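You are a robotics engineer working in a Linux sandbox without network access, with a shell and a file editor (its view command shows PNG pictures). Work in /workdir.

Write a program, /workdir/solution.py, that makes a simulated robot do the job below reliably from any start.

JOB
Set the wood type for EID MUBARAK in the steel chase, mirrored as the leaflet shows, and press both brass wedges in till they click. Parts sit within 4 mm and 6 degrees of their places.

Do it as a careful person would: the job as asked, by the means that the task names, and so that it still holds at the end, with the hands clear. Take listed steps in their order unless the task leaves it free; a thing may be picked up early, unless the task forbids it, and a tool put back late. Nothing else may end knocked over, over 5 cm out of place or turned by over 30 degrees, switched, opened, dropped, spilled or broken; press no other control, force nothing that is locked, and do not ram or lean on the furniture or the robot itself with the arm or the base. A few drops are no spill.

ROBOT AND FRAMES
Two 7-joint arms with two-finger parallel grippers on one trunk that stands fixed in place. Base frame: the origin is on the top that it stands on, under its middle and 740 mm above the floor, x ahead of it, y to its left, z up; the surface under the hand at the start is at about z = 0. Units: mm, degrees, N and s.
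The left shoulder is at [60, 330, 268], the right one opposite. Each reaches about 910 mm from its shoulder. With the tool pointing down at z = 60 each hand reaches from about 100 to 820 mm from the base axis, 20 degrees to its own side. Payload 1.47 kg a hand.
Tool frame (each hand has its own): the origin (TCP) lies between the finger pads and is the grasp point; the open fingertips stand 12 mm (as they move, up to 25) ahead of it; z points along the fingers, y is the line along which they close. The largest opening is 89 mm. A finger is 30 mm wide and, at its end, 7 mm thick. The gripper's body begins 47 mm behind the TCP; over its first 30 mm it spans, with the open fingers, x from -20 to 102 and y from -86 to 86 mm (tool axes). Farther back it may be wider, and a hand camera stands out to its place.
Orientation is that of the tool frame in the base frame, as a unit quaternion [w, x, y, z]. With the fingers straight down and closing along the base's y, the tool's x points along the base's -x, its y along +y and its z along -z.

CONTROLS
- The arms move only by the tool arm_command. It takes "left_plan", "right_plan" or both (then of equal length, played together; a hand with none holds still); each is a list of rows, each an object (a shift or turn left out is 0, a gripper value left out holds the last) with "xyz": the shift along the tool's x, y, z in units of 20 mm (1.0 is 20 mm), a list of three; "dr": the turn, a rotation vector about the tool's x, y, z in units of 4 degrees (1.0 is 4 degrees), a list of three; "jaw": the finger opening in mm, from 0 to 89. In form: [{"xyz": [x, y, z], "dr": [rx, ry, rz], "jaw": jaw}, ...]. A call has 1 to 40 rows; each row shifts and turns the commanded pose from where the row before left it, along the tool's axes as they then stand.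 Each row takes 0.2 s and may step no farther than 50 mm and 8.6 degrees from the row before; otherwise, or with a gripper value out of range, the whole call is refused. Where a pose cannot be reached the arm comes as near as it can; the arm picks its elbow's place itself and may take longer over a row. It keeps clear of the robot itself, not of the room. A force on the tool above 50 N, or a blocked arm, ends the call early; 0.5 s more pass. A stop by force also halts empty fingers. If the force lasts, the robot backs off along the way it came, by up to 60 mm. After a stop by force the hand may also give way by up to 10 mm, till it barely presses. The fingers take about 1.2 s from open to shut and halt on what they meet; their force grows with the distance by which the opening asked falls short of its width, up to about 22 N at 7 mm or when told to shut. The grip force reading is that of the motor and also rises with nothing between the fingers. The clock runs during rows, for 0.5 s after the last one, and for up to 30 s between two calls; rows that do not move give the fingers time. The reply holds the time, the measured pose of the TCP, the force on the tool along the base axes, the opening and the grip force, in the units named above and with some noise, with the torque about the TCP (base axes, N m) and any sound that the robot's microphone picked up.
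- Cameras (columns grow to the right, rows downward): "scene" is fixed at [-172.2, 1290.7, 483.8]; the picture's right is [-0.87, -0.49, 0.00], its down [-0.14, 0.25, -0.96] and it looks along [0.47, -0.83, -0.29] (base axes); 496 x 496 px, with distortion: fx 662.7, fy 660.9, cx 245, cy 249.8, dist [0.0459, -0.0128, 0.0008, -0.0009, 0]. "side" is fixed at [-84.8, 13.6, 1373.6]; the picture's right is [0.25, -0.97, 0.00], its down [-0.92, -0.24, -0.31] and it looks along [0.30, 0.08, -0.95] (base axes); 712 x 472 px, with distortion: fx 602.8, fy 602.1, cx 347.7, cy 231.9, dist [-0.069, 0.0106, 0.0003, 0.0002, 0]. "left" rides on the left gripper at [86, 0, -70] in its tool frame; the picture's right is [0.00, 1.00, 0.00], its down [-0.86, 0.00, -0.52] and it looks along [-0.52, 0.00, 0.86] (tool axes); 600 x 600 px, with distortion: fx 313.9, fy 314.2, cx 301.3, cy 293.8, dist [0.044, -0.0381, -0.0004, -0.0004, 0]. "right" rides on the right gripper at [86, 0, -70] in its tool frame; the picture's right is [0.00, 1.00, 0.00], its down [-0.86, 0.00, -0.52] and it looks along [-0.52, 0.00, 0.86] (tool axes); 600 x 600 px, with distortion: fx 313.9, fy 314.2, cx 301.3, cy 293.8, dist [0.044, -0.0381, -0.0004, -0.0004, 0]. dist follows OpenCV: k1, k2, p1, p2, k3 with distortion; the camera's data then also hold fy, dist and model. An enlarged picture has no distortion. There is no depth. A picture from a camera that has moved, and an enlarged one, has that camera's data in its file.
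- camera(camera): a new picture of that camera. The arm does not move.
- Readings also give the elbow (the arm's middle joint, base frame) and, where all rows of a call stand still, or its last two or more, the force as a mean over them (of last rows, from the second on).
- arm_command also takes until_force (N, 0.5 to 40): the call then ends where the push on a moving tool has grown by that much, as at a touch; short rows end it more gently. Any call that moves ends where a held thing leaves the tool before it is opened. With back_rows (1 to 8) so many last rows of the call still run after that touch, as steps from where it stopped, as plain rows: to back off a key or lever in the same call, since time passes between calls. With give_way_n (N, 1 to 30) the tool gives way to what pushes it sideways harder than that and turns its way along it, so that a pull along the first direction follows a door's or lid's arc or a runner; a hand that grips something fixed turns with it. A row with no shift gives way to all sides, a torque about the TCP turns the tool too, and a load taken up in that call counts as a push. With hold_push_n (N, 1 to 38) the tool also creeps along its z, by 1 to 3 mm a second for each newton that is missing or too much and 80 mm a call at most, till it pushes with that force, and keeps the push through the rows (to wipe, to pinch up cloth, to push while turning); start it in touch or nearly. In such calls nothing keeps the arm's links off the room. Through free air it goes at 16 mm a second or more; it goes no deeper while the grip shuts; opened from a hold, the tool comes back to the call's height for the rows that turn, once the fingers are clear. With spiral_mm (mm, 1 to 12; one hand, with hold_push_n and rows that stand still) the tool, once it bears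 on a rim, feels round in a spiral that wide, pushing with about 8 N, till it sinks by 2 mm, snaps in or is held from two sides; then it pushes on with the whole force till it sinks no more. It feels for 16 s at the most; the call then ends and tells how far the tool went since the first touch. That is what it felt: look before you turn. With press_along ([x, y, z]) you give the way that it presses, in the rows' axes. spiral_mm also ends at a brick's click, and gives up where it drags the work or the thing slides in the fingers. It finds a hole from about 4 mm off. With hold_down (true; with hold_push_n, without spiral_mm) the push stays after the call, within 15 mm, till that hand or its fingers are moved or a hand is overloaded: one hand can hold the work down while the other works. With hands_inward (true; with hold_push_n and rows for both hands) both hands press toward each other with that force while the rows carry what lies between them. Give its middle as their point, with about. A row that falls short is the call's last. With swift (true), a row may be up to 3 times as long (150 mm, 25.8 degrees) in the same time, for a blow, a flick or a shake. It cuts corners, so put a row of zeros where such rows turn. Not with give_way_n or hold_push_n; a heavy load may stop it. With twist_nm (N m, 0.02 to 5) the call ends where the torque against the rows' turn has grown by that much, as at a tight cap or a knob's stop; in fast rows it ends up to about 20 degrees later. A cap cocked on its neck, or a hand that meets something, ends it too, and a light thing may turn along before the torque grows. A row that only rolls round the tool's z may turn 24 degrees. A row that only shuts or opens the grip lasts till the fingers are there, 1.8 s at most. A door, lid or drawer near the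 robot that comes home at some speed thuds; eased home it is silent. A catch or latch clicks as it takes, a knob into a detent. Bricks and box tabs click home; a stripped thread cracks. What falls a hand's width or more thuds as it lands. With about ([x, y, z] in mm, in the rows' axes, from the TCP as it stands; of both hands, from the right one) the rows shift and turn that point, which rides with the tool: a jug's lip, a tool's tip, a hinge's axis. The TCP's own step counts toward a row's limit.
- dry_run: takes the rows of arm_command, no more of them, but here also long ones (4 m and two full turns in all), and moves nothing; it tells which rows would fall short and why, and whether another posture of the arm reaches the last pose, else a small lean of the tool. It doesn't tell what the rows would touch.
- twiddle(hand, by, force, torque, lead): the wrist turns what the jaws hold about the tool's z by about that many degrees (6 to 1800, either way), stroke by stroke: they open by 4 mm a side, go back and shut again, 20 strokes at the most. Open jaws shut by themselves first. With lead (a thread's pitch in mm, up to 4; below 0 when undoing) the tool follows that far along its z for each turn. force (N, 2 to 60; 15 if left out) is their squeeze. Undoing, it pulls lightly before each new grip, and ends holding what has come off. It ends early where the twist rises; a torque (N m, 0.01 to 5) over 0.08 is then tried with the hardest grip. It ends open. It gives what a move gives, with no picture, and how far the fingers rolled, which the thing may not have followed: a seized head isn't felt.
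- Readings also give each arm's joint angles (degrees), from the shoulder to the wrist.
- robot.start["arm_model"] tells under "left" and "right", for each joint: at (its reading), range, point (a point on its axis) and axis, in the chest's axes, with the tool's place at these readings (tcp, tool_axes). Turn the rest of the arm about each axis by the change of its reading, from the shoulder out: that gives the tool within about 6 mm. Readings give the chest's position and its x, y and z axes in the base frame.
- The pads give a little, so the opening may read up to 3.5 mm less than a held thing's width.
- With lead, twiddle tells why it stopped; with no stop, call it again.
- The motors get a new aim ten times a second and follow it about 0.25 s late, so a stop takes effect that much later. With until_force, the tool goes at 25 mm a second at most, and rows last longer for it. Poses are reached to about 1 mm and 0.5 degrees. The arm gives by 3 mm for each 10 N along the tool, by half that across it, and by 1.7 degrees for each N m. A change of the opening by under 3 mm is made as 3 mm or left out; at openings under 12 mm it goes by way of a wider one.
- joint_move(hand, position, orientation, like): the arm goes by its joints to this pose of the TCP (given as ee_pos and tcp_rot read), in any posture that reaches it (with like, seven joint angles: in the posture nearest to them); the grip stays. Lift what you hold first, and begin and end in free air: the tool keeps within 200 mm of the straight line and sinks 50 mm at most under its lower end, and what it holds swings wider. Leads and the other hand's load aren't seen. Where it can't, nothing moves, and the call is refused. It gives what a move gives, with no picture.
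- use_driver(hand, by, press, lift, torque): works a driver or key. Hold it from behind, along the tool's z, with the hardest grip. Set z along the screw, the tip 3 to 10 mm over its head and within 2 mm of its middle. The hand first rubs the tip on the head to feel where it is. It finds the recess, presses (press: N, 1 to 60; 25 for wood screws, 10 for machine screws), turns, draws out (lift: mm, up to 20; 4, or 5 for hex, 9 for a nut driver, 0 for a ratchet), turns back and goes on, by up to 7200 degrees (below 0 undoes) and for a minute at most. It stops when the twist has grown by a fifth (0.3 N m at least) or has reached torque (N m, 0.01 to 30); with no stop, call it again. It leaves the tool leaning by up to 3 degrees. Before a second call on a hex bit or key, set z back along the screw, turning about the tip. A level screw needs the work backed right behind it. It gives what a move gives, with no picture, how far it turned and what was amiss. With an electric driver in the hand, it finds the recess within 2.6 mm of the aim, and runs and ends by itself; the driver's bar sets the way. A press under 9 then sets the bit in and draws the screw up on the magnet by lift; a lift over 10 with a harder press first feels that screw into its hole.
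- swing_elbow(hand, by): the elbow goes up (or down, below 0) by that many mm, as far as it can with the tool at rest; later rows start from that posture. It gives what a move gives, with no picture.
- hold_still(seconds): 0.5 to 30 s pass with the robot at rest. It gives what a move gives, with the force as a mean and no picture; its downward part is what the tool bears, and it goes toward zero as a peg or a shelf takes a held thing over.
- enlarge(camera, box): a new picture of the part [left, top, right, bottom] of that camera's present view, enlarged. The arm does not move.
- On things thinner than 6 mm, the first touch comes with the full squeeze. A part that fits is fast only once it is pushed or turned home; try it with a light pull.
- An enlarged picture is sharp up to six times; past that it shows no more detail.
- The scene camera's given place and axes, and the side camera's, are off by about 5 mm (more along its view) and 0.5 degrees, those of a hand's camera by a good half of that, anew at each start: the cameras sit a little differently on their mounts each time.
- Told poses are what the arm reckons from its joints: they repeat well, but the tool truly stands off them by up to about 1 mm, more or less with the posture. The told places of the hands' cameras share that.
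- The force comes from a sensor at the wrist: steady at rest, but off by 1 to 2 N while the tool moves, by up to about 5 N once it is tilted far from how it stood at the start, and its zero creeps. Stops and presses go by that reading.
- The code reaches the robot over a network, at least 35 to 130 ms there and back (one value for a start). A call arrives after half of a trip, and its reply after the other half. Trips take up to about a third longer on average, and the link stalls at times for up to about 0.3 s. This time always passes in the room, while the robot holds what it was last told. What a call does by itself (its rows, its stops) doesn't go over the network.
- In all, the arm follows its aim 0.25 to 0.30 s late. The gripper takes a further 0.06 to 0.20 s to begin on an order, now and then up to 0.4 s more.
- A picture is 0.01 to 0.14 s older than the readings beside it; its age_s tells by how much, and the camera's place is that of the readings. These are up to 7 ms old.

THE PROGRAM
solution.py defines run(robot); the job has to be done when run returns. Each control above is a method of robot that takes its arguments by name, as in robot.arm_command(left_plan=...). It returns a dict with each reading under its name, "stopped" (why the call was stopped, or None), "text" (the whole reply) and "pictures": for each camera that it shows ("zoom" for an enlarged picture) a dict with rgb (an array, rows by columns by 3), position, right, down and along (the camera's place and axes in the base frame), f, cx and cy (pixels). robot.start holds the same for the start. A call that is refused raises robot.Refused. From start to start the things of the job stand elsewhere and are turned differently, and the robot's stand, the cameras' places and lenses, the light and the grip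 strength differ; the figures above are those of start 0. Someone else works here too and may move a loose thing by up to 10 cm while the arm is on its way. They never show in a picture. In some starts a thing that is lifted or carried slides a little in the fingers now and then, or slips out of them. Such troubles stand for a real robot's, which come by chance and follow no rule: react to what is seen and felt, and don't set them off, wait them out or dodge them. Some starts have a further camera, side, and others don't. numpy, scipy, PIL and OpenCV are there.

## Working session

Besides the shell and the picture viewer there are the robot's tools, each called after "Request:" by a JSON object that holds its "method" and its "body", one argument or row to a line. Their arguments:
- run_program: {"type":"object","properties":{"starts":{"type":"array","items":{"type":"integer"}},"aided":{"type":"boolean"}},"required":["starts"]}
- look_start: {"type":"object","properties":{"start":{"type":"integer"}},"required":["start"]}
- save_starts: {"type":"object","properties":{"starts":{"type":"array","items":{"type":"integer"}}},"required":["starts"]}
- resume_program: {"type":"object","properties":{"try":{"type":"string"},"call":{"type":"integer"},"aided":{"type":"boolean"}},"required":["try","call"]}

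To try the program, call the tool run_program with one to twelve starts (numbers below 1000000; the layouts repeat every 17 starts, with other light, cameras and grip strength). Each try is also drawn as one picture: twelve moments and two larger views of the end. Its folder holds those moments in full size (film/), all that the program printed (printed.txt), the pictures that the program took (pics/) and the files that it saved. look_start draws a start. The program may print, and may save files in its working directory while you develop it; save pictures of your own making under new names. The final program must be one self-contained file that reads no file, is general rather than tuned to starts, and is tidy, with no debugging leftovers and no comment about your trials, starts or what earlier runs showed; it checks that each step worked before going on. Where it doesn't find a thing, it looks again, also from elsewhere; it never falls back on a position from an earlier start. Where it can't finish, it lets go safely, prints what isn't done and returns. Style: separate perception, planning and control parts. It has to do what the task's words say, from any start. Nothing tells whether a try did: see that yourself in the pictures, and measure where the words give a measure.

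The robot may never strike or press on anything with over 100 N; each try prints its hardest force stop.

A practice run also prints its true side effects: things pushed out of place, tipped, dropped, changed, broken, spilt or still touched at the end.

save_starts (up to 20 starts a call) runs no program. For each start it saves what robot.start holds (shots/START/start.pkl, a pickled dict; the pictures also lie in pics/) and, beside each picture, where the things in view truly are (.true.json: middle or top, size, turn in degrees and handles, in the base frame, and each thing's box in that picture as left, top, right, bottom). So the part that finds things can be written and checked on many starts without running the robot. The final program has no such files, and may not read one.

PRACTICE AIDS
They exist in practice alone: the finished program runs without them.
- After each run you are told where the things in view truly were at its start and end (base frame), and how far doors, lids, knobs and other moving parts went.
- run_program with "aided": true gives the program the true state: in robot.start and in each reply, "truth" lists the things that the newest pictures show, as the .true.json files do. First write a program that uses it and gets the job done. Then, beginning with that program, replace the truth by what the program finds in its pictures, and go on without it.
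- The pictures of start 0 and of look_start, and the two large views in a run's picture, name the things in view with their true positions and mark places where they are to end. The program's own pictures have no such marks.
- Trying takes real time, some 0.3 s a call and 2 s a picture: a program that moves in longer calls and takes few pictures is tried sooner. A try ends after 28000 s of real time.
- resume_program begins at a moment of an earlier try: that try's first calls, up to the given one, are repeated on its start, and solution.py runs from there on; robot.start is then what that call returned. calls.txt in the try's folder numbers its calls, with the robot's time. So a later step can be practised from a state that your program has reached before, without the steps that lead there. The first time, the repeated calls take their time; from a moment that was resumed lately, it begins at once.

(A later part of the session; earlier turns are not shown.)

```bash
cd /workdir; cat src/22_steps.py; cat dev/f.sh; cat dev/sum.sh
```

```text
# ---- Grasps, and the steps that bring a part to its place ----

SIDES = ("left", "right")
DOWNWARD = np.diag([-1.0, 1.0, -1.0, 1.0])
HOVER, LIFT, CLEAR_HEIGHT, SIDE_GAP = 72.0, 44.0, 64.0, 3.5
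Grasp = namedtuple("Grasp", "pose width opening")
Step = namedtuple("Step", "cost side grasp goal final posture key")


def lean_of(poses):
    return np.degrees(np.arccos(np.clip(-poses[..., 2, 2], -1, 1)))


def grasps_across(kind, axis, heading, flip):
    """Tool poses in a part's frame that close across one of its axes and come from one heading round that
    axis, with their costs. They differ in how deep and how far aside they hold it."""
    half = HALF[kind]
    closing, above = np.eye(3)[axis], np.eye(3)[1 if axis == 2 else 2]
    ahead = -apply(turn(closing, heading), above)
    across = closing * (-1 if flip else 1)
    axes = np.column_stack([np.cross(across, ahead), across, ahead])
    usual = 13 - half[2]
    depth, aside = grid(usual + np.array([0, 2, 4.5, 7]), np.arange(-12, 12.1, 1.0)).reshape(-1, 2).T
    tips = np.outer(aside, axes[:, 0]) - np.outer(depth, ahead)
    face = grid(*[np.arange(0.75 - h, h, 1.5) if k != axis else [0] for k, h in enumerate(half)]).reshape(-1, 3)
    face = face[face[:, 2] < half[2] - RELIEF * (kind != "wedge")]
    on_pad = (face - tips[:, None]) @ axes
    area = np.sum((np.abs(on_pad[..., 0]) < FINGER_HALF_WIDTH) & (on_pad[..., 2] < 0), 1) * 1.5 ** 2
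    poses = np.repeat(pose_of(axes=axes)[None], len(tips), 0)
    poses[:, :3, 3] = tips - tip_reach(2 * half[axis]) * ahead
    costs = 0.1 * np.abs(aside) + 0.4 * (depth - usual) + 100 / np.maximum(area, 1)
    return poses[area > 55], costs[area > 55]


def approach_of(tool):
    """The poses from the grasp back to where the hand hovers and looks."""
    return between(tool, tool @ shift(z=-HOVER))


def lift_of(tool, height=LIFT):
    return between(tool, shift(z=height) @ tool)


def entry_of(kind, goal):
    """Where a part goes down into its slot, before it is slid home."""
    return goal @ shift(x=0.7 if kind == "wedge" else -SIDE_GAP)


class Planner:
    """Chooses what the arms do, from what the scene holds and where the arms are.
    While it plans tightly, a hand may come nearer to the leaflet and the wall."""

    def __init__(self, start, scene, postures):
        self.arms = {side: Arm(start, side) for side in SIDES}
        self.scene, self.postures = scene, postures
        self.rests, self.tight = {}, False

    def robot_balls(self, side, posture):
        arm = self.arms[side]
        hand = np.vstack([BODY_BALLS, [(0, y, z, 32) for y in (-50, 0, 50) for z in (-5, -45)]])
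        return np.vstack([arm.column, arm.balls(posture), placed_balls(arm.forward(posture)[0], hand)])

    def space(self, side, opening=FULL_OPENING, without=None, load=None, beside_parked=False):
        other = SIDES[1 - SIDES.index(side)]
        posture = self.parking(other) if beside_parked else self.postures[other]
        return Space(self.arms[side], backdrop(self.scene.leaflet, self.tight), self.scene.boxes(without),
                     np.vstack([MAST_BALLS, self.robot_balls(other, posture)]), opening, load)

    def parking(self, side):
        """A folded posture that faces away from the work as far as the wall allows."""
        now = self.postures[side]
        if side not in self.rests:
            space = Space(self.arms[side], backdrop(self.scene.leaflet), [], MAST_BALLS)
            postures = np.array([(-heading, -25, 0, 125, 0, 80, 0) for heading in (80, 60, 100, 120)]
                                + [(-heading, -60, 0, 125, 0, 105, 0) for heading in (40, 20, 0, -20)], float)
            postures[:, 6] = np.clip(now[6], -140, 140)
            self.rests[side] = next((posture for posture in postures[space.slack(postures) > 25]
                                     if space.joint_route(now, posture) is not None), now)
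        return np.r_[self.rests[side][:6], np.clip(now[6], -140, 140)]

    def is_parked(self, side):
        return np.abs(self.postures[side] - self.parking(side))[:6].max() < 15

    def effort(self, side, postures):
        """About how long it takes until this arm is in each of the postures."""
        other = SIDES[1 - SIDES.index(side)]
        return np.abs(postures - self.postures[side]).max(-1) / JOINT_SPEED + 4 * (not self.is_parked(other))

    def look(self, poses, costs):
        """The ways to take a hand to one of the poses, the best first: side, posture and the pose's index."""
        options = []
        for side in SIDES:
            space = self.space(side, beside_parked=True)
            for k in np.flatnonzero(space.hand_slack(np.array(poses)) > 12):
                postures, _, discomfort = space.stances(poses[k], most=6)
                totals = discomfort + self.effort(side, postures) + costs[k]
                options += [(total, side, posture, k) for total, posture in zip(totals, postures)]
        return [option[1:] for option in sorted(options, key=lambda option: option[0])]

    def holds(self, part, axes, rest):
        """The ways to hold a part that suit both how it lies and how it is to rest, the cheapest first."""
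        found = []
        for axis, heading in itertools.product(axes, range(0, 360, 15)):
            ahead = -apply(turn(np.eye(3)[axis], heading), np.eye(3)[1 if axis == 2 else 2])
            leans = [np.degrees(np.arccos(np.clip(-pose[2, :3] @ ahead, -1, 1))) for pose in (part.pose, rest)]
            if max(leans) < 62 and min(leans) < 47:
                found += [((leans[0] / 22) ** 2 + (leans[1] / 22) ** 2, (axis, heading, flip)) for flip in (0, 1)]
        return sorted(found)

    def steps(self, part, goals, final, axes, refused):
        """Steps that take a part to one of the goals in one go. The goals share their way up."""
        found = []
        for lean_cost, hold in self.holds(part, axes, goals[0]):
            if lean_cost > min((step.cost for step in found), default=np.inf) - 4:
                break
            poses, costs = grasps_across(part.kind, *hold)
            width = 2 * HALF[part.kind][hold[0]]
            for side in SIDES:
                if len(poses) and (side, hold, final) not in refused:
                    found += self.steps_with(side, part, poses, costs + lean_cost, width, goals, final, hold)
        return sorted(found, key=lambda step: step.cost)

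    def steps_with(self, side, part, poses, costs, width, goals, final, hold):
        if distance(part.pose, shift(*self.arms[side].shoulder)) > 900:
            return []
        wide, narrow, shut = (self.space(side, width + room, part, beside_parked=True) for room in (13, 7, 0))
        slacks = [space.hand_slack(part.pose @ poses) for space in (wide, narrow)]
        roomy = slacks[0] > np.minimum(slacks[1] - 1, 2)
        slack = np.minimum(np.where(roomy, *slacks), shut.hand_slack(part.pose @ poses) + 1)
        costs = np.where(slack > 0, costs + 0.4 * np.maximum(3 - slack, 0) + 1.0 * ~roomy, np.inf)
        steps, picks = [], {}
        for rank, goal in enumerate(goals):
            if len(steps) >= 3 or not np.isfinite(costs.min()):
                break
            slack = np.minimum(shut.hand_slack(goal @ poses), narrow.hand_slack(goal @ poses))
            totals = np.where(slack > (0 if final else 1), costs + 0.8 * np.maximum(0.8 - slack, 0), np.inf)
            k = totals.argmin()
            if not np.isfinite(totals[k]):
                continue
            pick, put = part.pose @ poses[k], goal @ poses[k]
            if k not in picks:
                free = narrow.hand_slack(np.vstack([approach_of(pick), lift_of(pick)])).min() > 0
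                picks[k] = narrow.stances(pick, approach_of(pick)) if free else ([], [], [])
            low, high, pick_costs = picks[k]
            if not len(low):
                break
            there, _, put_costs = narrow.stances(put, lift_of(put, LIFT + 20))
            if len(there) and narrow.hand_slack(lift_of(put)).min() > 0:
                onward = (np.abs(low[:, None] - there).max(-1) / 30 + put_costs).min(1)
                total = totals[k] + pick_costs + self.effort(side, high) + onward + 0.05 * rank
                grasp = Grasp(poses[k], width, width + (13 if roomy[k] else 7))
                steps.append(Step(total.min(), side, grasp, goal, final, high[total.argmin()], (side, hold, final)))
        return steps

    def spots(self, part):
        """Free places on the table between the things, the handiest first."""
        places = TABLE[::2, ::2].reshape(-1, 3)
        places = places[self.scene.is_on_table(places)]
        boxes = self.scene.boxes(part) + [backdrop(self.scene.leaflet)[0][0]]
        room = np.min([box_distance(box, places) for box in boxes] + [np.linalg.norm(places, axis=1) - 110]
                      + [np.linalg.norm((places - bump)[:, :2], axis=1) - 50 for bump in self.scene.bumps], 0)
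        chase = self.scene.chase[:3, 3]
        awkward = [np.abs(np.linalg.norm((p - arm.shoulder)[..., :2], axis=-1) - 400).clip(100) / 100
                   for p in (places, chase) for arm in self.arms.values()]
        cornered = np.maximum(apply(inverse(self.scene.leaflet), places)[:, 1] + 40, 0)
        costs = (np.minimum(awkward[0] + awkward[2], awkward[1] + awkward[3]) * 2 - np.minimum(room, 80) / 20
                 + cornered / 25 + np.linalg.norm(places - chase, axis=1) / 250
                 + np.linalg.norm(places - part.pose[:3, 3], axis=1) / 400)
        costs[room < np.linalg.norm(HALF[part.kind][:2]) + 10] = np.inf
        chosen = []
        while len(chosen) < 8 and costs.min(initial=np.inf) < np.inf:
            chosen.append(places[costs.argmin()])
            costs[np.linalg.norm(places - chosen[-1], axis=1) < 60] = np.inf
        return chosen

    def put_downs(self, part, up, spot, yaws, refused):
        """Steps that put a part down on a spot with one of its axes upward."""
        rest = level(part.pose, up)
        axes = [k for k in (1, 0, 2) if not up[k] and abs(part.pose[2, k]) < 0.6]
        goals = [shift(*spot[:2], np.abs(up) @ HALF[part.kind]) @ turn(Z, yaw) @ rest for yaw in yaws]
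        return self.steps(part, goals, False, axes, refused)

    def choices(self, part, goal, refused, spots, may_move):
        """Steps toward a goal: the last one, then such that turn the part the right way up, then such
        that only move it. Each comes with the cost of the whole way."""
        for step in self.steps(part, [goal], True, [1], refused)[:1]:
            yield step.cost, step
        ups = [] if part.pose[2, 2] > 0.7 else [Z] if part.pose[2, 2] > -0.5 else [X, -X, Y, -Y]
        for spot, up in itertools.product(spots, ups):
            for step in self.put_downs(part, up, spot, (0, 40, -40, 80, -80, 120, -120, 160, -160), refused)[:2]:
                yield step.cost + self.onward_cost(part, step.goal, goal), step
        for spot, yaw in itertools.product(spots[:4] if may_move else [], range(0, 360, 45)):
            if yaw or np.linalg.norm((spot - part.pose[:3, 3])[:2]) > 30:
                for step in self.put_downs(part, upper_axis(part.pose), spot, [yaw], refused)[:1]:
                    yield step.cost + self.onward_cost(part, step.goal, goal) + 6, step

    def onward_cost(self, part, pose, goal):
        real, part.pose = part.pose, pose
        costs = (cost for cost, _ in self.choices(part, goal, (), [pose[:3, 3]], False))
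        cost = next((cost for cost in costs if cost < np.inf), np.inf if pose[2, 2] > -0.5 else 200)
        part.pose = real
        return cost

    def next_step(self, part, goal, refused=()):
        """The first step of a good way that brings a part to its goal, or None."""
        best, good_enough = (np.inf, None), np.interp(part.pose[2, 2], (-1, 0, 1), (62, 34, 24))
        for cost, step in self.choices(part, goal, refused, self.spots(part), True):
            best = min(best, (cost, step), key=lambda choice: choice[0])
            good_enough += 1
            if best[0] < good_enough:
                break
        return best[1]

    def clearing(self, part, refused):
        """A step that puts a part on a free spot, or None."""
        steps = (step for spot, yaw in itertools.product(self.spots(part), (0, 45, -45, 90, -90))
                 for step in self.put_downs(part, upper_axis(part.pose), spot, [yaw], refused))
        return next(steps, None)

    def next_move(self, part, goal, refused):
        """The part to move next, which may be one in the way, and its step or None."""
        scene = self.scene
        other = scene.in_the_way(part, entry_of(part.kind, goal), -1.2, scene.parts)
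        if other is None:
            step = self.next_step(part, goal, refused)
            other = scene.in_the_way(part, part.pose, 25, [loose for loose in scene.parts if loose.slot is None])
            if step is not None or other is None:
                return part, step
        return other, self.clearing(other, refused)

    def pressing(self, wedge):
        """Ways to touch a wedge's top with an edge of the shut fingertips, the best first.
        Each is a side, the posture above the wedge and the pose at the touch."""
        top, along = apply(wedge.pose, HALF["wedge"] * Z), turn(Z, yaw_of(self.scene.chase))
        options = []
        for side, flip, lean in itertools.product(SIDES, (0, 180), (0, 10, -10, 19, -19, 28, -28)):
            edge = FINGER_HALF_WIDTH * (1 if lean >= 0 else -1) * (-1 if flip else 1)
            aside = apply(along, X * (0 if lean else HALF["wedge"][0] - 2.5))
            touch = shift(*top + aside) @ along @ turn(Y, lean) @ turn(Z, flip) @ DOWNWARD
            touch = touch @ shift(edge, 0, -tip_reach(0))
            space = self.space(side, 0, wedge, beside_parked=True)
            slack = space.hand_slack(np.array([touch, *lift_of(touch, CLEAR_HEIGHT)]))
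            if slack[0] > -0.5 and slack.min() > -7.5:
                _, postures, costs = space.stances(touch, lift_of(touch, CLEAR_HEIGHT))
                costs = costs + self.effort(side, postures) + (lean / 5) ** 2 - 2 * min(slack.min(), 0)
                options += [(costs[k], side, postures[k], touch) for k in np.argsort(costs)[:2]]
        return [option[1:] for option in sorted(options, key=lambda option: option[0])]


def looking(eye, heading, slant, mount):
    """The tool pose that puts a hand's camera at the eye, looking down with a slant toward a heading."""
    axes = turn(Z, heading) @ DOWNWARD @ turn(Y, np.degrees(np.arctan2(-mount[0, 2], mount[2, 2])) - slant)
    return shift(*eye) @ axes @ shift(*-mount[:3, 3])


def survey_poses(unseen, height, mount, tried):
    """Tool poses from which a hand's camera sees much that is unseen, and costs for seeing less."""
    offsets = grid(*[np.arange(-50, 51) * TABLE_STEP] * 2, [0])[:, :, 0]
    places, least, options = TABLE[::11, ::11].reshape(-1, 3), 0.01 * unseen.sum() + 1, []
    for heading in range(0, 360, 45):
        ahead, aside, _ = np.moveaxis(apply(turn(Z, -heading), offsets), -1, 0) / (height - 20)
        view = (ahead > -0.38) & (ahead < 0.55) & (np.abs(aside) < 0.72 + 0.25 * ahead)
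        gains = cv2.filter2D(unseen.astype(np.float32), -1, view.astype(np.float32), borderType=cv2.BORDER_CONSTANT)
        options += [(gain, place, heading) for gain, place in zip(gains[::11, ::11].ravel(), places) if gain > least]
    options.sort(key=lambda option: -option[0])
    poses = [(looking(place + height * Z, heading, 17, mount), 16 * (1 - gain / options[0][0]))
             for gain, place, heading in options[:30] + options[30:300:9]]
    poses = [(pose, cost) for pose, cost in poses
             if all(distance(pose, old) > 100 or angle_between(pose, old) > 60 for old in tried)]
    return [pose for pose, _ in poses], [cost for _, cost in poses]


def slanted_views(place, headings, slants, mount, tried, apart):
    """Tool poses from which a hand's camera looks at a place, apart from those tried, and their costs.
    The headings and slants of its line of sight come with costs of their own."""
    views = []
    for (heading, askew), (slant, cost), roll in itertools.product(headings, slants, (0, 90, -90)):
        eye = place + 215 * apply(turn(Z, heading) @ turn(Y, -slant), Z)
        tool = looking(eye, heading + roll, 20 if roll else slant + 6, mount)
        if all(np.linalg.norm(eye - old) > apart for old in tried):
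            views.append((tool, askew + cost + abs(roll) / 45))
    return [tool for tool, _ in views], [cost for _, cost in views]
f () 
{ 
    grep -vE "identify|follow_chase|follow_part|hold_still|enlarge|camera|next_step" $1 | sed -E 's/Step\([0-9.]+ (left|right) (\([^)]*\)) final=([A-Za-z]+).*goal (\([^)]*\))\)/S\2 \4/; s/ +/ /g; s/yaw |tilt |\[[0-9.]+s\]|=> None//g; s/the commanded pose.*//; s/STOP stopped//' | awk -v a=$2 -v b=$3 '$1>=a && $1<=b' | cut -c1-${4:-190}
}
#!/bin/bash
# sum.sh RUNPREFIX : notable events per start
for d in /workdir/runs/$1_start*; do echo "== $(basename $d) $(tail -2 $d/printed.txt | tr '\n' ' ' | cut -c1-170)"
grep -E "< take_step.*=> [a-z]|< check.*False|< lower.*=> False|find_tumbled|< press.*False|is_fast|Traceback|> find " $d/log.txt | sed -E 's/Step\(.*\)\) /S /; s/ +/ /g; s/yaw |tilt |\[[0-9.]+s\]//g' | cut -c1-130
echo "   steps $(grep -c '< take_step' $d/log.txt) snaps $(grep -c 'HEARD snap' $d/log.txt) other sounds: $(grep -o 'HEARD.*' $d/log.txt | grep -v snap | tr '\n' ' ')"; done
```

```bash
cd /workdir; source dev/f.sh; f runs/027_start52/log.txt 60 170 230 | head -150; cat dev/wrap.py | head -80
```

```text
 61 89.8 . arm left n=27 [356.6, 77.5, 87.2] o=34.0 F [-0.3, 0.4, -0.2] q [40, -1, 0, 145, 0, 36, -51] 
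 61 89.8 < carry left E(356.8 72.9 60.0 -92.2 0.5) (356.8 78.0 86.4 -92.2 179.5) (356.8 78.0 42.4 -92.2 179.5) => True  
 63 91.0 < follow_held pic E(356.6 70.2 62.3 -91.4 1.8) (356.7 77.3 87.2 -91.9 179.6) => True  
 64 94.5 . arm left n=13 [356.9, 78.5, 50.4] o=34.0 F [0.0, 0.6, -0.3] q [40, 5, 1, 145, -2, 31, -50]  in row 13 (left hand): the force on the tool changed by as much as was asked; 
 65 97.5 . arm left n=12 [357.1, 77.9, 44.4] o=34.0 F [-1.4, 1.6, 4.7] q [40, 6, 1, 145, -2, 30, -50] 
 66 98.9 . arm left n=4 [357.2, 77.7, 44.2] o=34.0 F [-2.5, 1.6, 8.9] q [40, 6, 1, 145, -2, 30, -51] 
 66 98.9 < work_in S(1, 0, 1) (356.7 69.5 16.0 -92.2 0.5) 41.25 1.00   
 67 100.4 . arm left n=4 [357.3, 76.9, 44.4] o=34.0 F [-0.7, 0.1, 0.5] q [40, 6, 1, 145, -2, 30, -50]  in row 4 (left hand): the force on the tool changed by as much as was asked; 
 67 100.4 < lower E(356.9 70.4 19.4 -92.0 0.4) S(1, 0, 1) (356.7 69.5 16.0 -92.2 0.5) (357.5 78.8 41.2 -92.7 178.7) => True  
 67 100.4 < put E(356.9 70.4 19.4 -92.0 0.4) S(1, 0, 1) (356.7 69.5 16.0 -92.2 0.5) => True  
 68 101.7 . arm left n=1 jaw=42.0 [357.3, 77.0, 44.3] o=42.2 F [0.0, 0.5, -0.1] q [40, 6, 1, 145, -2, 30, -50] 
 69 103.0 . arm left n=3 [357.5, 77.6, 108.1] o=42.2 F [0.1, 0.1, -0.3] q [39, -4, 2, 142, -1, 42, -51] 
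 71 104.2 < misfit crescent(356.1 42.8 16.9 -92.1 0.1) slot:crescent => [[-0.5, 0.3, 0.8] 0.46]  
 71 104.2 < take_step E(357.2 72.1 18.8 -92.6 0.5) S(1, 0, 1) (356.7 69.5 16.0 -92.2 0.5)   
 71 104.2 < misfit E(357.2 72.1 18.8 -92.6 0.5) slot:E => [[-3.0, 0.3, 2.7] 0.49]  
 71 104.2 > take_step E(357.2 72.1 18.8 -92.6 0.5) S(1, 0, 1) (356.8 69.1 16.1 -92.3 0.5)
 72 105.8 . arm left n=1 [356.9, 79.2, 116.1] o=42.2 F [-0.1, 0.6, -0.2] q [39, -6, 1, 144, 0, 42, -52] 
 74 107.0 < misfit crescent(356.1 42.5 16.7 -92.3 0.1) slot:crescent => [[-0.2, 0.3, 0.7] 0.16]  
 76 108.3 . arm left n=1 jaw=47.0 [356.9, 78.8, 117.2] o=46.9 F [-0.2, 0.2, -0.3] q [39, -6, 1, 144, 0, 42, -52] 
 77 111.8 . arm left n=3 [357.5, 78.7, 44.2] o=46.9 F [-0.1, 0.3, -0.1] q [38, 6, 2, 146, 0, 28, -53] 
 78 113.2 . arm left n=1 jaw=24.0 [357.3, 78.7, 44.1] o=34.0 F [-1.0, 0.5, -0.1] q [38, 6, 2, 146, 0, 28, -53] 
 79 115.5 . arm left n=2 [357.4, 78.5, 87.0] o=34.0 F [-0.2, 0.5, -0.8] q [38, -1, 2, 145, 0, 36, -53] 
 79 115.5 < pick E(357.2 72.1 60.5 -92.5 0.1) S(1, 0, 1) (356.8 69.1 16.1 -92.3 0.5)   
 81 116.6 . arm left n=1 [357.1, 79.4, 85.9] o=34.0 F [0.0, 0.6, -0.7] q [38, -1, 2, 145, 0, 36, -52] 
 81 116.6 < carry left E(356.9 72.6 60.1 -92.3 0.5) (357.0 78.6 86.5 -92.3 179.5) (357.0 78.6 42.5 -92.3 179.5) => True  
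 83 117.8 < follow_held pic E(356.9 70.8 61.1 -91.8 1.9) (357.0 79.5 85.7 -92.1 179.5) => True  
 84 120.9 . arm left n=13 [357.5, 81.1, 51.7] o=34.0 F [-0.9, 0.6, -0.4] q [38, 4, 2, 145, -4, 31, -49]  in row 11 (left hand): the force on the tool changed by as much as was asked; 
 85 124.3 . arm left n=14 [357.8, 81.6, 44.6] o=34.0 F [-3.6, 3.1, 6.6] q [38, 6, 2, 145, -4, 30, -49] 
 86 125.8 . arm left n=4 [357.8, 81.5, 44.5] o=34.0 F [-6.2, 2.5, 10.9] q [38, 6, 2, 145, -3, 30, -50] 
 86 125.8 < work_in S(1, 0, 1) (356.8 69.1 16.1 -92.3 0.5) 41.29 1.00   
 87 127.3 . arm left n=6 [357.5, 80.8, 44.6] o=34.0 F [-1.2, 0.0, 0.6] q [38, 6, 2, 145, -4, 30, -49]  in row 5 (left hand): the force on the tool changed by as much as was asked; 
 87 127.3 < lower E(357.2 72.9 19.7 -92.1 0.2) S(1, 0, 1) (356.8 69.1 16.1 -92.3 0.5) (357.5 80.7 41.3 -92.5 178.1) => True  
 87 127.3 < put E(357.2 72.9 19.7 -92.1 0.2) S(1, 0, 1) (356.8 69.1 16.1 -92.3 0.5) => True  
 88 128.3 . arm left n=1 jaw=42.0 [357.5, 80.8, 44.5] o=42.2 F [-0.1, 0.3, -0.1] q [38, 6, 2, 145, -4, 30, -49] 
 89 129.5 . arm left n=3 [357.0, 81.3, 108.7] o=42.2 F [0.0, 0.5, -0.1] q [38, -4, 3, 143, -2, 42, -50] 
 91 130.7 < misfit crescent(355.8 42.7 16.9 -92.2 0.3) slot:crescent => [[-0.5, 0.4, 0.6] 0.18]  
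 91 130.7 < take_step E(357.2 75.2 19.1 -92.3 0.6) S(1, 0, 1) (356.8 69.1 16.1 -92.3 0.5)   
 91 130.7 < misfit E(357.2 75.2 19.1 -92.3 0.6) slot:E => [[-6.2, 0.5, 2.8] 0.17]  
 91 130.7 > take_step E(357.2 75.2 19.1 -92.3 0.6) S(1, 0, 1) (356.5 69.0 16.3 -92.2 0.4)
 92 132.1 . arm left n=1 [356.0, 81.3, 117.5] o=42.2 F [-0.4, 0.2, -0.4] q [38, -6, 3, 144, 0, 42, -52] 
 94 133.3 < misfit crescent(356.2 42.6 16.8 -92.7 0.3) slot:crescent => [[-0.3, 0.4, 0.6] 0.56]  
 96 134.6 . arm left n=1 jaw=47.0 [356.0, 81.3, 117.5] o=46.9 F [-0.4, 0.4, -0.2] q [38, -6, 3, 144, 0, 41, -52] 
 97 138.1 . arm left n=3 [356.9, 81.9, 44.4] o=46.9 F [-0.3, 0.4, -0.3] q [37, 5, 3, 147, -1, 28, -52] 
 98 139.6 . arm left n=1 jaw=24.0 [356.9, 82.0, 44.5] o=34.0 F [-0.4, 0.4, -0.1] q [37, 5, 3, 147, -1, 28, -52] 
 99 141.8 . arm left n=2 [357.2, 81.8, 86.4] o=34.0 F [-0.1, 0.4, -0.4] q [37, -2, 3, 146, 0, 36, -52] 
 99 141.8 < pick E(357.6 75.3 60.7 -92.3 0.6) S(1, 0, 1) (356.5 69.0 16.3 -92.2 0.4)   
 101 142.7 . arm left n=1 [356.1, 78.6, 86.4] o=34.0 F [-0.5, 0.6, -0.4] q [37, -2, 3, 145, 0, 36, -52] 
 101 142.7 < carry left E(356.6 72.5 60.3 -92.2 0.4) (356.7 78.5 86.7 -92.2 179.6) (356.7 78.5 42.7 -92.2 179.6) => True  
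 103 143.9 < follow_held pic E(356.3 70.9 60.9 -92.6 1.8) (356.3 78.8 86.4 -92.4 179.2) => True  
 104 147.6 . arm left n=13 [357.2, 79.3, 45.2] o=34.0 F [-0.3, 0.2, 0.8] q [37, 6, 4, 145, -3, 30, -48]  in row 13 (left hand): the force on the tool changed by as much as was asked; 
 105 149.0 . arm left n=4 [357.3, 79.1, 45.0] o=34.0 F [-1.4, 1.5, 5.0] q [37, 6, 4, 145, -3, 29, -49] 
 106 150.4 . arm left n=4 [357.4, 79.0, 44.9] o=34.0 F [-3.6, 2.8, 11.7] q [37, 6, 4, 146, -3, 29, -49] 
 106 150.4 < work_in S(1, 0, 1) (356.5 69.0 16.3 -92.2 0.4) 41.76 1.00   
 107 152.1 . arm left n=5 [357.2, 78.3, 45.2] o=34.0 F [-0.5, 0.3, 1.0] q [37, 6, 4, 145, -3, 30, -48]  in row 5 (left hand): the force on the tool changed by as much as was asked; 
 107 152.1 < lower E(357.2 71.1 19.5 -92.1 0.4) S(1, 0, 1) (356.5 69.0 16.3 -92.2 0.4) (357.0 79.3 41.8 -92.0 178.8) => True  
 107 152.1 < put E(357.2 71.1 19.5 -92.1 0.4) S(1, 0, 1) (356.5 69.0 16.3 -92.2 0.4) => True  
 108 153.3 . arm left n=1 jaw=42.0 [357.2, 78.3, 45.1] o=42.2 F [0.1, 0.3, -0.2] q [37, 6, 4, 145, -3, 30, -48] 
 109 154.6 . arm left n=3 [357.2, 78.5, 108.9] o=42.2 F [-0.1, 0.5, -0.6] q [36, -4, 4, 143, -1, 41, -50] 
 111 155.8 < misfit crescent(356.2 43.0 16.6 -92.4 0.4) slot:crescent => [[-0.5, 0.4, 0.5] 0.32]  
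 111 155.8 < take_step E(357.6 72.8 19.1 -92.5 0.9) S(1, 0, 1) (356.5 69.0 16.3 -92.2 0.4)   
 111 155.8 < misfit E(357.6 72.8 19.1 -92.5 0.9) slot:E => [[-3.6, 0.5, 2.9] 0.52]  
 111 155.8 > take_step E(357.6 72.8 19.1 -92.5 0.9) S(1, 0, 1) (356.9 69.2 16.1 -92.3 0.5)
 112 157.4 . arm left n=1 [356.5, 78.9, 116.7] o=42.2 F [-0.7, 0.5, -0.7] q [36, -6, 4, 144, 0, 41, -52] 
 114 158.6 < misfit crescent(356.0 42.5 16.5 -92.6 0.2) slot:crescent => [[-0.3, 0.4, 0.5] 0.47]  
 116 159.8 . arm left n=1 jaw=47.0 [356.5, 78.9, 116.6] o=46.9 F [-0.3, 0.5, -0.6] q [36, -6, 4, 144, 0, 41, -52] 
 117 163.3 . arm left n=3 [357.2, 79.3, 44.0] o=46.9 F [-0.2, 0.3, 0.2] q [36, 5, 4, 146, -1, 28, -51] 
 118 164.8 . arm left n=1 jaw=24.0 [357.2, 79.2, 44.2] o=34.0 F [-0.6, 0.3, -0.1] q [36, 5, 4, 146, -1, 28, -51] 
 119 167.0 . arm left n=2 [357.5, 79.1, 86.6] o=34.0 F [0.1, 0.3, -0.2] q [36, -2, 4, 145, 0, 36, -52] 
 119 167.0 < pick E(357.3 72.7 60.8 -92.2 0.8) S(1, 0, 1) (356.9 69.2 16.1 -92.3 0.5)   
 121 167.9 . arm left n=1 [357.6, 78.9, 86.6] o=34.0 F [0.2, 0.6, -0.4] q [36, -1, 4, 145, 0, 36, -51] 
 121 167.9 < carry left E(357.1 72.7 60.1 -92.3 0.5) (357.1 78.7 86.5 -92.3 179.5) (357.1 78.7 42.5 -92.3 179.5) => True  
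 123 169.1 < follow_held pic E(357.5 71.5 61.1 -92.2 1.0) (357.6 79.0 86.4 -92.1 179.5) => True  
 124 172.4 . arm left n=13 [357.5, 79.0, 51.7] o=34.0 F [-1.7, -0.3, -0.3] q [36, 5, 5, 145, -3, 31, -49]  in row 12 (left hand): the force on the tool changed by as much as was asked; 
 125 175.7 . arm left n=13 [357.5, 79.8, 44.6] o=34.0 F [-4.8, 0.7, 5.3] q [36, 6, 5, 145, -3, 29, -49] 
 125 175.7 < work_in S(1, 0, 1) (356.9 69.2 16.1 -92.3 0.5) 41.76 1.00   
 126 177.2 . arm left n=4 [357.7, 79.2, 44.8] o=34.0 F [-3.5, 0.2, 3.5] q [36, 6, 5, 145, -3, 30, -49]  in row 4 (left hand): the force on the tool changed by as much as was asked; 
 126 177.2 < lower E(357.5 72.2 19.3 -92.1 0.2) S(1, 0, 1) (356.9 69.2 16.1 -92.3 0.5) (357.6 79.7 41.8 -92.1 178.7) => True  
 126 177.2 < put E(357.5 72.2 19.3 -92.1 0.2) S(1, 0, 1) (356.9 69.2 16.1 -92.3 0.5) => True  
 127 178.6 . arm left n=1 jaw=42.0 [357.6, 79.1, 44.8] o=42.2 F [0.2, -0.1, 0.0] q [36, 6, 5, 145, -3, 30, -49] 
 128 179.8 . arm left n=3 [357.7, 79.5, 106.6] o=42.2 F [-0.5, 0.4, -0.5] q [35, -4, 5, 143, -1, 41, -51] 
 130 181.0 < misfit crescent(356.1 42.9 16.6 -92.7 0.5) slot:crescent => [[-0.6, 0.3, 0.4] 0.59]  
 130 181.0 < take_step E(357.5 73.8 18.8 -92.2 0.5) S(1, 0, 1) (356.9 69.2 16.1 -92.3 0.5)   
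 130 181.0 < misfit E(357.5 73.8 18.8 -92.2 0.5) slot:E => [[-4.8, 0.5, 2.6] 0.17]  
 130 181.0 > take_step E(357.5 73.8 18.8 -92.2 0.5) S(1, 0, 1) (356.8 69.1 16.2 -92.2 0.4)
 131 182.4 . arm left n=1 [357.0, 81.1, 114.7] o=42.2 F [0.0, 0.5, -0.2] q [35, -6, 5, 144, 0, 41, -52] 
 133 183.6 < misfit crescent(356.0 42.6 16.6 -92.6 0.3) slot:crescent => [[-0.4, 0.3, 0.4] 0.60]  
 135 185.0 . arm left n=1 jaw=47.0 [357.2, 80.9, 115.6] o=46.9 F [-0.2, 0.7, -0.5] q [35, -6, 5, 144, 0, 41, -52] 
 136 188.5 . arm left n=3 [357.7, 81.4, 42.3] o=46.9 F [-0.1, 0.5, -0.4] q [35, 6, 5, 146, -2, 28, -50] 
 137 189.8 . arm left n=3 [357.7, 81.6, 114.8] o=46.9 F [0.2, 0.8, 0.1] q [34, -6, 6, 144, 1, 41, -52] 
 137 189.8 < pick E(357.4 73.8 18.4 -92.0 0.4) S(1, 0, 1) (356.8 69.1 16.2 -92.2 0.4) => missed  
 137 189.8 < take_step E(357.4 73.8 18.4 -92.0 0.4) S(1, 0, 1) (356.8 69.1 16.2 -92.2 0.4) => missed  
 137 189.8 < misfit E(357.4 73.8 18.4 -92.0 0.4) slot:E => [[-4.8, 0.5, 2.2] 0.31]  
 137 189.8 > take_step E(357.4 73.8 18.4 -92.0 0.4) S(1, 0, 1) (356.7 69.1 16.1 -92.2 0.2)
 138 190.9 . arm left n=1 [357.1, 80.2, 114.7] o=46.9 F [0.2, 0.4, -0.3] q [34, -6, 6, 144, 1, 41, -52] 
 140 192.0 < misfit crescent(356.2 42.7 16.5 -92.5 0.1) slot:crescent => [[-0.2, 0.4, 0.4] 0.57]  
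 142 195.9 . arm left n=3 [358.2, 81.5, 40.7] o=46.9 F [0.1, 0.4, -0.4] q [34, 6, 6, 146, -2, 27, -51] 
 143 197.2 . arm left n=3 [358.0, 81.0, 113.1] o=46.9 F [-0.1, 0.1, -0.2] q [34, -5, 6, 144, 1, 41, -53] 
 143 197.2 < pick E(357.6 74.7 16.6 -92.0 0.0) S(1, 0, 1) (356.7 69.1 16.1 -92.2 0.2) => missed  
 143 197.2 < take_step E(357.6 74.7 16.6 -92.0 0.0) S(1, 0, 1) (356.7 69.1 16.1 -92.2 0.2) => missed  
 143 197.2 < misfit E(357.6 74.7 16.6 -92.0 0.0) slot:E => [[-5.5, 0.6, 0.6] 0.41]  
 143 197.2 > take_step E(357.6 74.7 16.6 -92.0 0.0) S(1, 15, 1) (356.8 69.3 16.1 -92.1 0.4)
 144 198.5 . arm left n=2 [357.8, 60.6, 112.8] o=46.9 F [0.2, 0.5, -0.1] q [36, 4, 11, 131, -14, 56, -36] 
 146 199.7 < misfit crescent(356.1 42.8 16.8 -92.5 0.1) slot:crescent => [[0.2, 0.4, 0.4] 0.48]  
 148 203.6 . arm left n=3 [357.8, 79.6, 42.2] o=46.9 F [0.1, 0.4, 0.1] q [35, 12, 9, 136, -19, 44, -32] 
 149 205.0 . arm left n=3 [357.5, 60.6, 112.5] o=47.3 F [-0.5, 0.4, -0.7] q [36, 4, 12, 131, -14, 56, -36] 
 149 205.0 < pick E(357.5 75.1 16.7 -92.0 0.0) S(1, 15, 1) (356.8 69.3 16.1 -92.1 0.4) => missed  
 149 205.0 < take_step E(357.5 75.1 16.7 -92.0 0.0) S(1, 15, 1) (356.8 69.3 16.1 -92.1 0.4) => missed  
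 149 205.0 < misfit E(357.5 75.1 16.7 -92.0 0.0) slot:E => [[-5.3, 0.5, 0.4] 0.54]  
 149 205.0 > take_step E(357.5 75.1 16.7 -92.0 0.0) S(1, 15, 1) (356.8 69.8 16.3 -92.2 0.5)
 150 206.1 . arm left n=1 [357.5, 60.8, 112.2] o=46.9 F [-0.3, 0.2, -0.5] q [36, 4, 12, 131, -14, 56, -36] 
 152 207.3 < misfit crescent(356.1 42.8 16.6 -92.5 0.1) slot:crescent => [[0.4, 0.3, 0.5] 0.54]  
 154 211.4 . arm left n=3 [358.0, 79.2, 42.7] o=46.9 F [0.2, 0.1, -0.1] q [35, 12, 10, 136, -19, 44, -32] 
 155 213.2 . arm left n=1 jaw=24.0 [357.5, 79.1, 42.7] o=34.0 F [-2.4, -0.1, 0.0] q [35, 12, 10, 136, -18, 44, -33] 
 156 215.6 . arm left n=2 [358.0, 79.8, 86.8] o=34.0 F [0.0, 0.4, -0.6] q [34, 5, 11, 135, -15, 51, -36] 
 156 215.6 < pick E(357.4 75.0 60.5 -92.0 0.0) S(1, 15, 1) (356.8 69.8 16.3 -92.2 0.5)   
 158 216.5 . arm left n=1 [357.8, 77.8, 87.2] o=34.0 F [0.0, 0.6, -0.4] q [34, 5, 11, 136, -16, 50, -35] 
 158 216.5 < carry left E(356.9 73.3 60.3 -92.2 0.5) (356.8 77.2 88.6 -92.1 165.2) (356.8 77.2 44.6 -92.1 165.2) => True  
 160 217.7 < follow_held pic E(358.0 73.6 62.1 -91.4 4.4) (357.7 78.0 87.1 -91.7 165.3) => True  
 161 221.0 . arm left n=13 [356.9, 79.9, 49.9] o=34.0 F [-0.8, 0.5, -0.7] q [33, 8, 10, 140, -15, 40, -37]  in row 11 (left hand): the force on the tool changed by as much as was asked; 
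 162 224.0 . arm left n=12 [357.5, 80.0, 43.2] o=34.0 F [-4.6, 1.4, 3.9] q [33, 9, 10, 140, -15, 39, -37] 
 162 224.0 < work_in S(1, 15, 1) (356.8 69.8 16.3 -92.2 0.5) 40.82 1.00   
 163 225.5 . arm left n=6 [357.2, 79.7, 43.4] o=34.0 F [-1.5, 0.6, 0.8] q [33, 9, 10, 140, -16, 38, -37]  in row 5 (left hand): the force on the tool changed by as much as was asked; 
 163 225.5 < lower E(357.1 73.3 18.8 -92.1 0.7) S(1, 15, 1) (356.8 69.8 16.3 -92.2 0.5) (357.3 79.0 40.8 -92.7 169.7) => True  
 163 225.5 < put E(357.1 73.3 18.8 -92.1 0.7) S(1, 15, 1) (356.8 69.8 16.3 -92.2 0.5) => True  
 164 226.5 . arm left n=1 jaw=42.0 [358.8, 79.0, 42.4] o=42.2 F [-0.5, 0.5, -0.2] q [33, 9, 10, 140, -16, 38, -37] 
 165 227.8 . arm left n=3 [358.0, 79.5, 106.2] o=42.2 F [-0.2, 0.4, -0.4] q [32, 0, 11, 138, -11, 49, -41] 
 167 228.9 < misfit crescent(356.1 42.4 16.8 -92.1 0.1) slot:crescent => [[-0.1, 0.4, 0.5] 0.52]  
 167 228.9 < take_step E(357.3 70.9 18.4 -92.8 0.9) S(1, 15, 1) (356.8 69.8 16.3 -92.2 0.5)   
 167 228.9 < misfit E(357.3 70.9 18.4 -92.8 0.9) slot:E => [[-1.8, 0.6, 2.1] 0.81]  
 167 228.9 < fill slot:E   
 167 228.9 > fill slot:I
 167 228.9 < misfit I(436.0 181.4 11.5 121.4 0.0) slot:I => [[-97.3, 75.1, -4.8] 33.51]  
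 167 228.9 > take_step I(436.0 181.4 11.5 121.4 0.0) S(1, 0, 0) (357.3 87.0 16.1 -92.1 0.5)
 168 231.8 . arm left n=5 [443.9, 171.3, 108.5] o=42.2 F [-0.2, 0.7, 0.0] q [22, 0, 1, 138, 0, 41, -36] 


# ---------------- development wrapper ----------------
import pickle as _pickle, time as _time, traceback as _tb, zlib as _zlib, os as _os
_LOG = [None]; _T = [0.0, 0]
def _show(p): return '(%.1f %.1f %.1f yaw %.1f tilt %.1f)' % (*p[:3, 3], yaw_of(p), np.degrees(np.arccos(np.clip(p[2, 2], -1, 1))))
def _fmt(a):
    if isinstance(a, Part): return '%s%s%s' % (a.kind, '' if a.sure else '?', _show(a.pose))
    if isinstance(a, Step): return 'Step(%.1f %s %s final=%s g=%s open %.0f goal %s)' % (a.cost, a.side, a.key[1], a.final, np.round(a.grasp.pose[:3, 3], 1), a.grasp.opening, _show(a.goal))
    if isinstance(a, Slot): return 'slot:' + a.kind
    if isinstance(a, Picture): return 'pic'
    if isinstance(a, np.ndarray):
        if a.shape == (4, 4): return _show(a)
        return str(np.round(a, 1).tolist()) if a.size <= 7 else 'arr%s' % (a.shape,)
    if isinstance(a, (list, tuple)): return '[%s]' % ' '.join(map(_fmt, a)) if len(a) <= 4 else 'list%d' % len(a)
    if callable(a): return 'fn'
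    if isinstance(a, float): return '%.2f' % a
    return str(a)[:90]
def log(*a):
    if _LOG[0]: _LOG[0].write('%4d %6.1f %s\n' % (_T[1], _T[0], ' '.join(x if isinstance(x, str) else _fmt(x) for x in a))); _LOG[0].flush()
_depth = [0]
def _trace(cls, name, before=False):
    f = getattr(cls, name)
    def g(self, *a, **k):
        if before: log('  ' * _depth[0] + '> ' + name, *a)
        t = _time.process_time(); _depth[0] += 1
        try: r = f(self, *a, **k)
        finally: _depth[0] -= 1
        log('  ' * _depth[0] + '< ' + name, *a, '=>', r, '[%.1fs]' % (_time.process_time() - t), _show(self.chase) if name == 'follow_chase' and r else '')
        return r
    setattr(cls, name, g)
for _n in ('fill', 'press', 'take_step', 'survey', 'study_wedge', 'study_block', 'look_round', 'search', 'put_aside', 'check', 'find', 'find_parts', 'is_fast'):
    if hasattr(Job, _n): _trace(Job, _n, True)
for _c, _ns in ((Job, ('pick', 'put', 'lower', 'work_in', 'travel', 'carry', 'find_leaflet')), (Planner, ('next_step', 'clearing')), (Hands, ('calibrate',)),
                (Scene, ('follow_chase', 'follow_part', 'identify', 'find_taper', 'follow_held', 'misfit', 'find_tumbled', 'find_bare', 'find_glyph', 'forget'))):
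    for _n in _ns:
        if hasattr(_c, _n): _trace(_c, _n)
class _Recorder:
    def __init__(s, robot, out):
        s._r, s._f = robot, out and open(out, 'wb'); s.start, s.Refused = robot.start, robot.Refused
        s._save(('start', {}, robot.start))
    def _save(s, item):
        if s._f: _pickle.dump(_zlib.compress(_pickle.dumps(item), 1), s._f); s._f.flush()
    def __getattr__(s, name):
        def call(**k):
            try: r = getattr(s._r, name)(**k)
            except s.Refused as e:
                log('    REFUSED', name, str(e)[:300]); s._save((name, k, str(e))); raise
            _T[0] = r.get('t', _T[0]); _T[1] += 1; s._save((name, k, r))
            side = k.get('hand') or ('left' if 'left_plan' in k else 'right')
            if name in ('arm_command', 'joint_move'):
                rows = k.get(side + '_plan', [])
                log('      .', name[:3], side, 'n=%d' % len(rows), 'jaw=%s' % rows[0]['jaw'] if rows and 'jaw' in rows[0] else '', str(r[side + '_ee_pos']), 'o=%s' % r[side + '_opening'],
                    'F', str(r[side + '_contact_force']), 'q', str([round(x) for x in r[side + '_joint angles']]), 'STOP ' + str(r['stopped'])[:110] if r.get('stopped') else '', 'HEARD ' + str(r['heard']) if r.get('heard') else '')
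            elif name == 'dry_run':
                if any('short' in x for x in r): log('      . dry', r['text'][:400])
            else: log('      .', name, str(k))
            return r
        return call
_run = run
def run(robot, out='rec.pkl', logname='log.txt'):
    _LOG[0] = open(logname, 'w'); _T[:] = 0.0, 0; t = _time.time()
    try: _run(_Recorder(robot, out))
    except Exception:
        log(_tb.format_exc()); print(_tb.format_exc()[-700:])
    print('sim %.0f s, real %.0f s, %d calls' % (_T[0], _time.time() - t, _T[1]))
```

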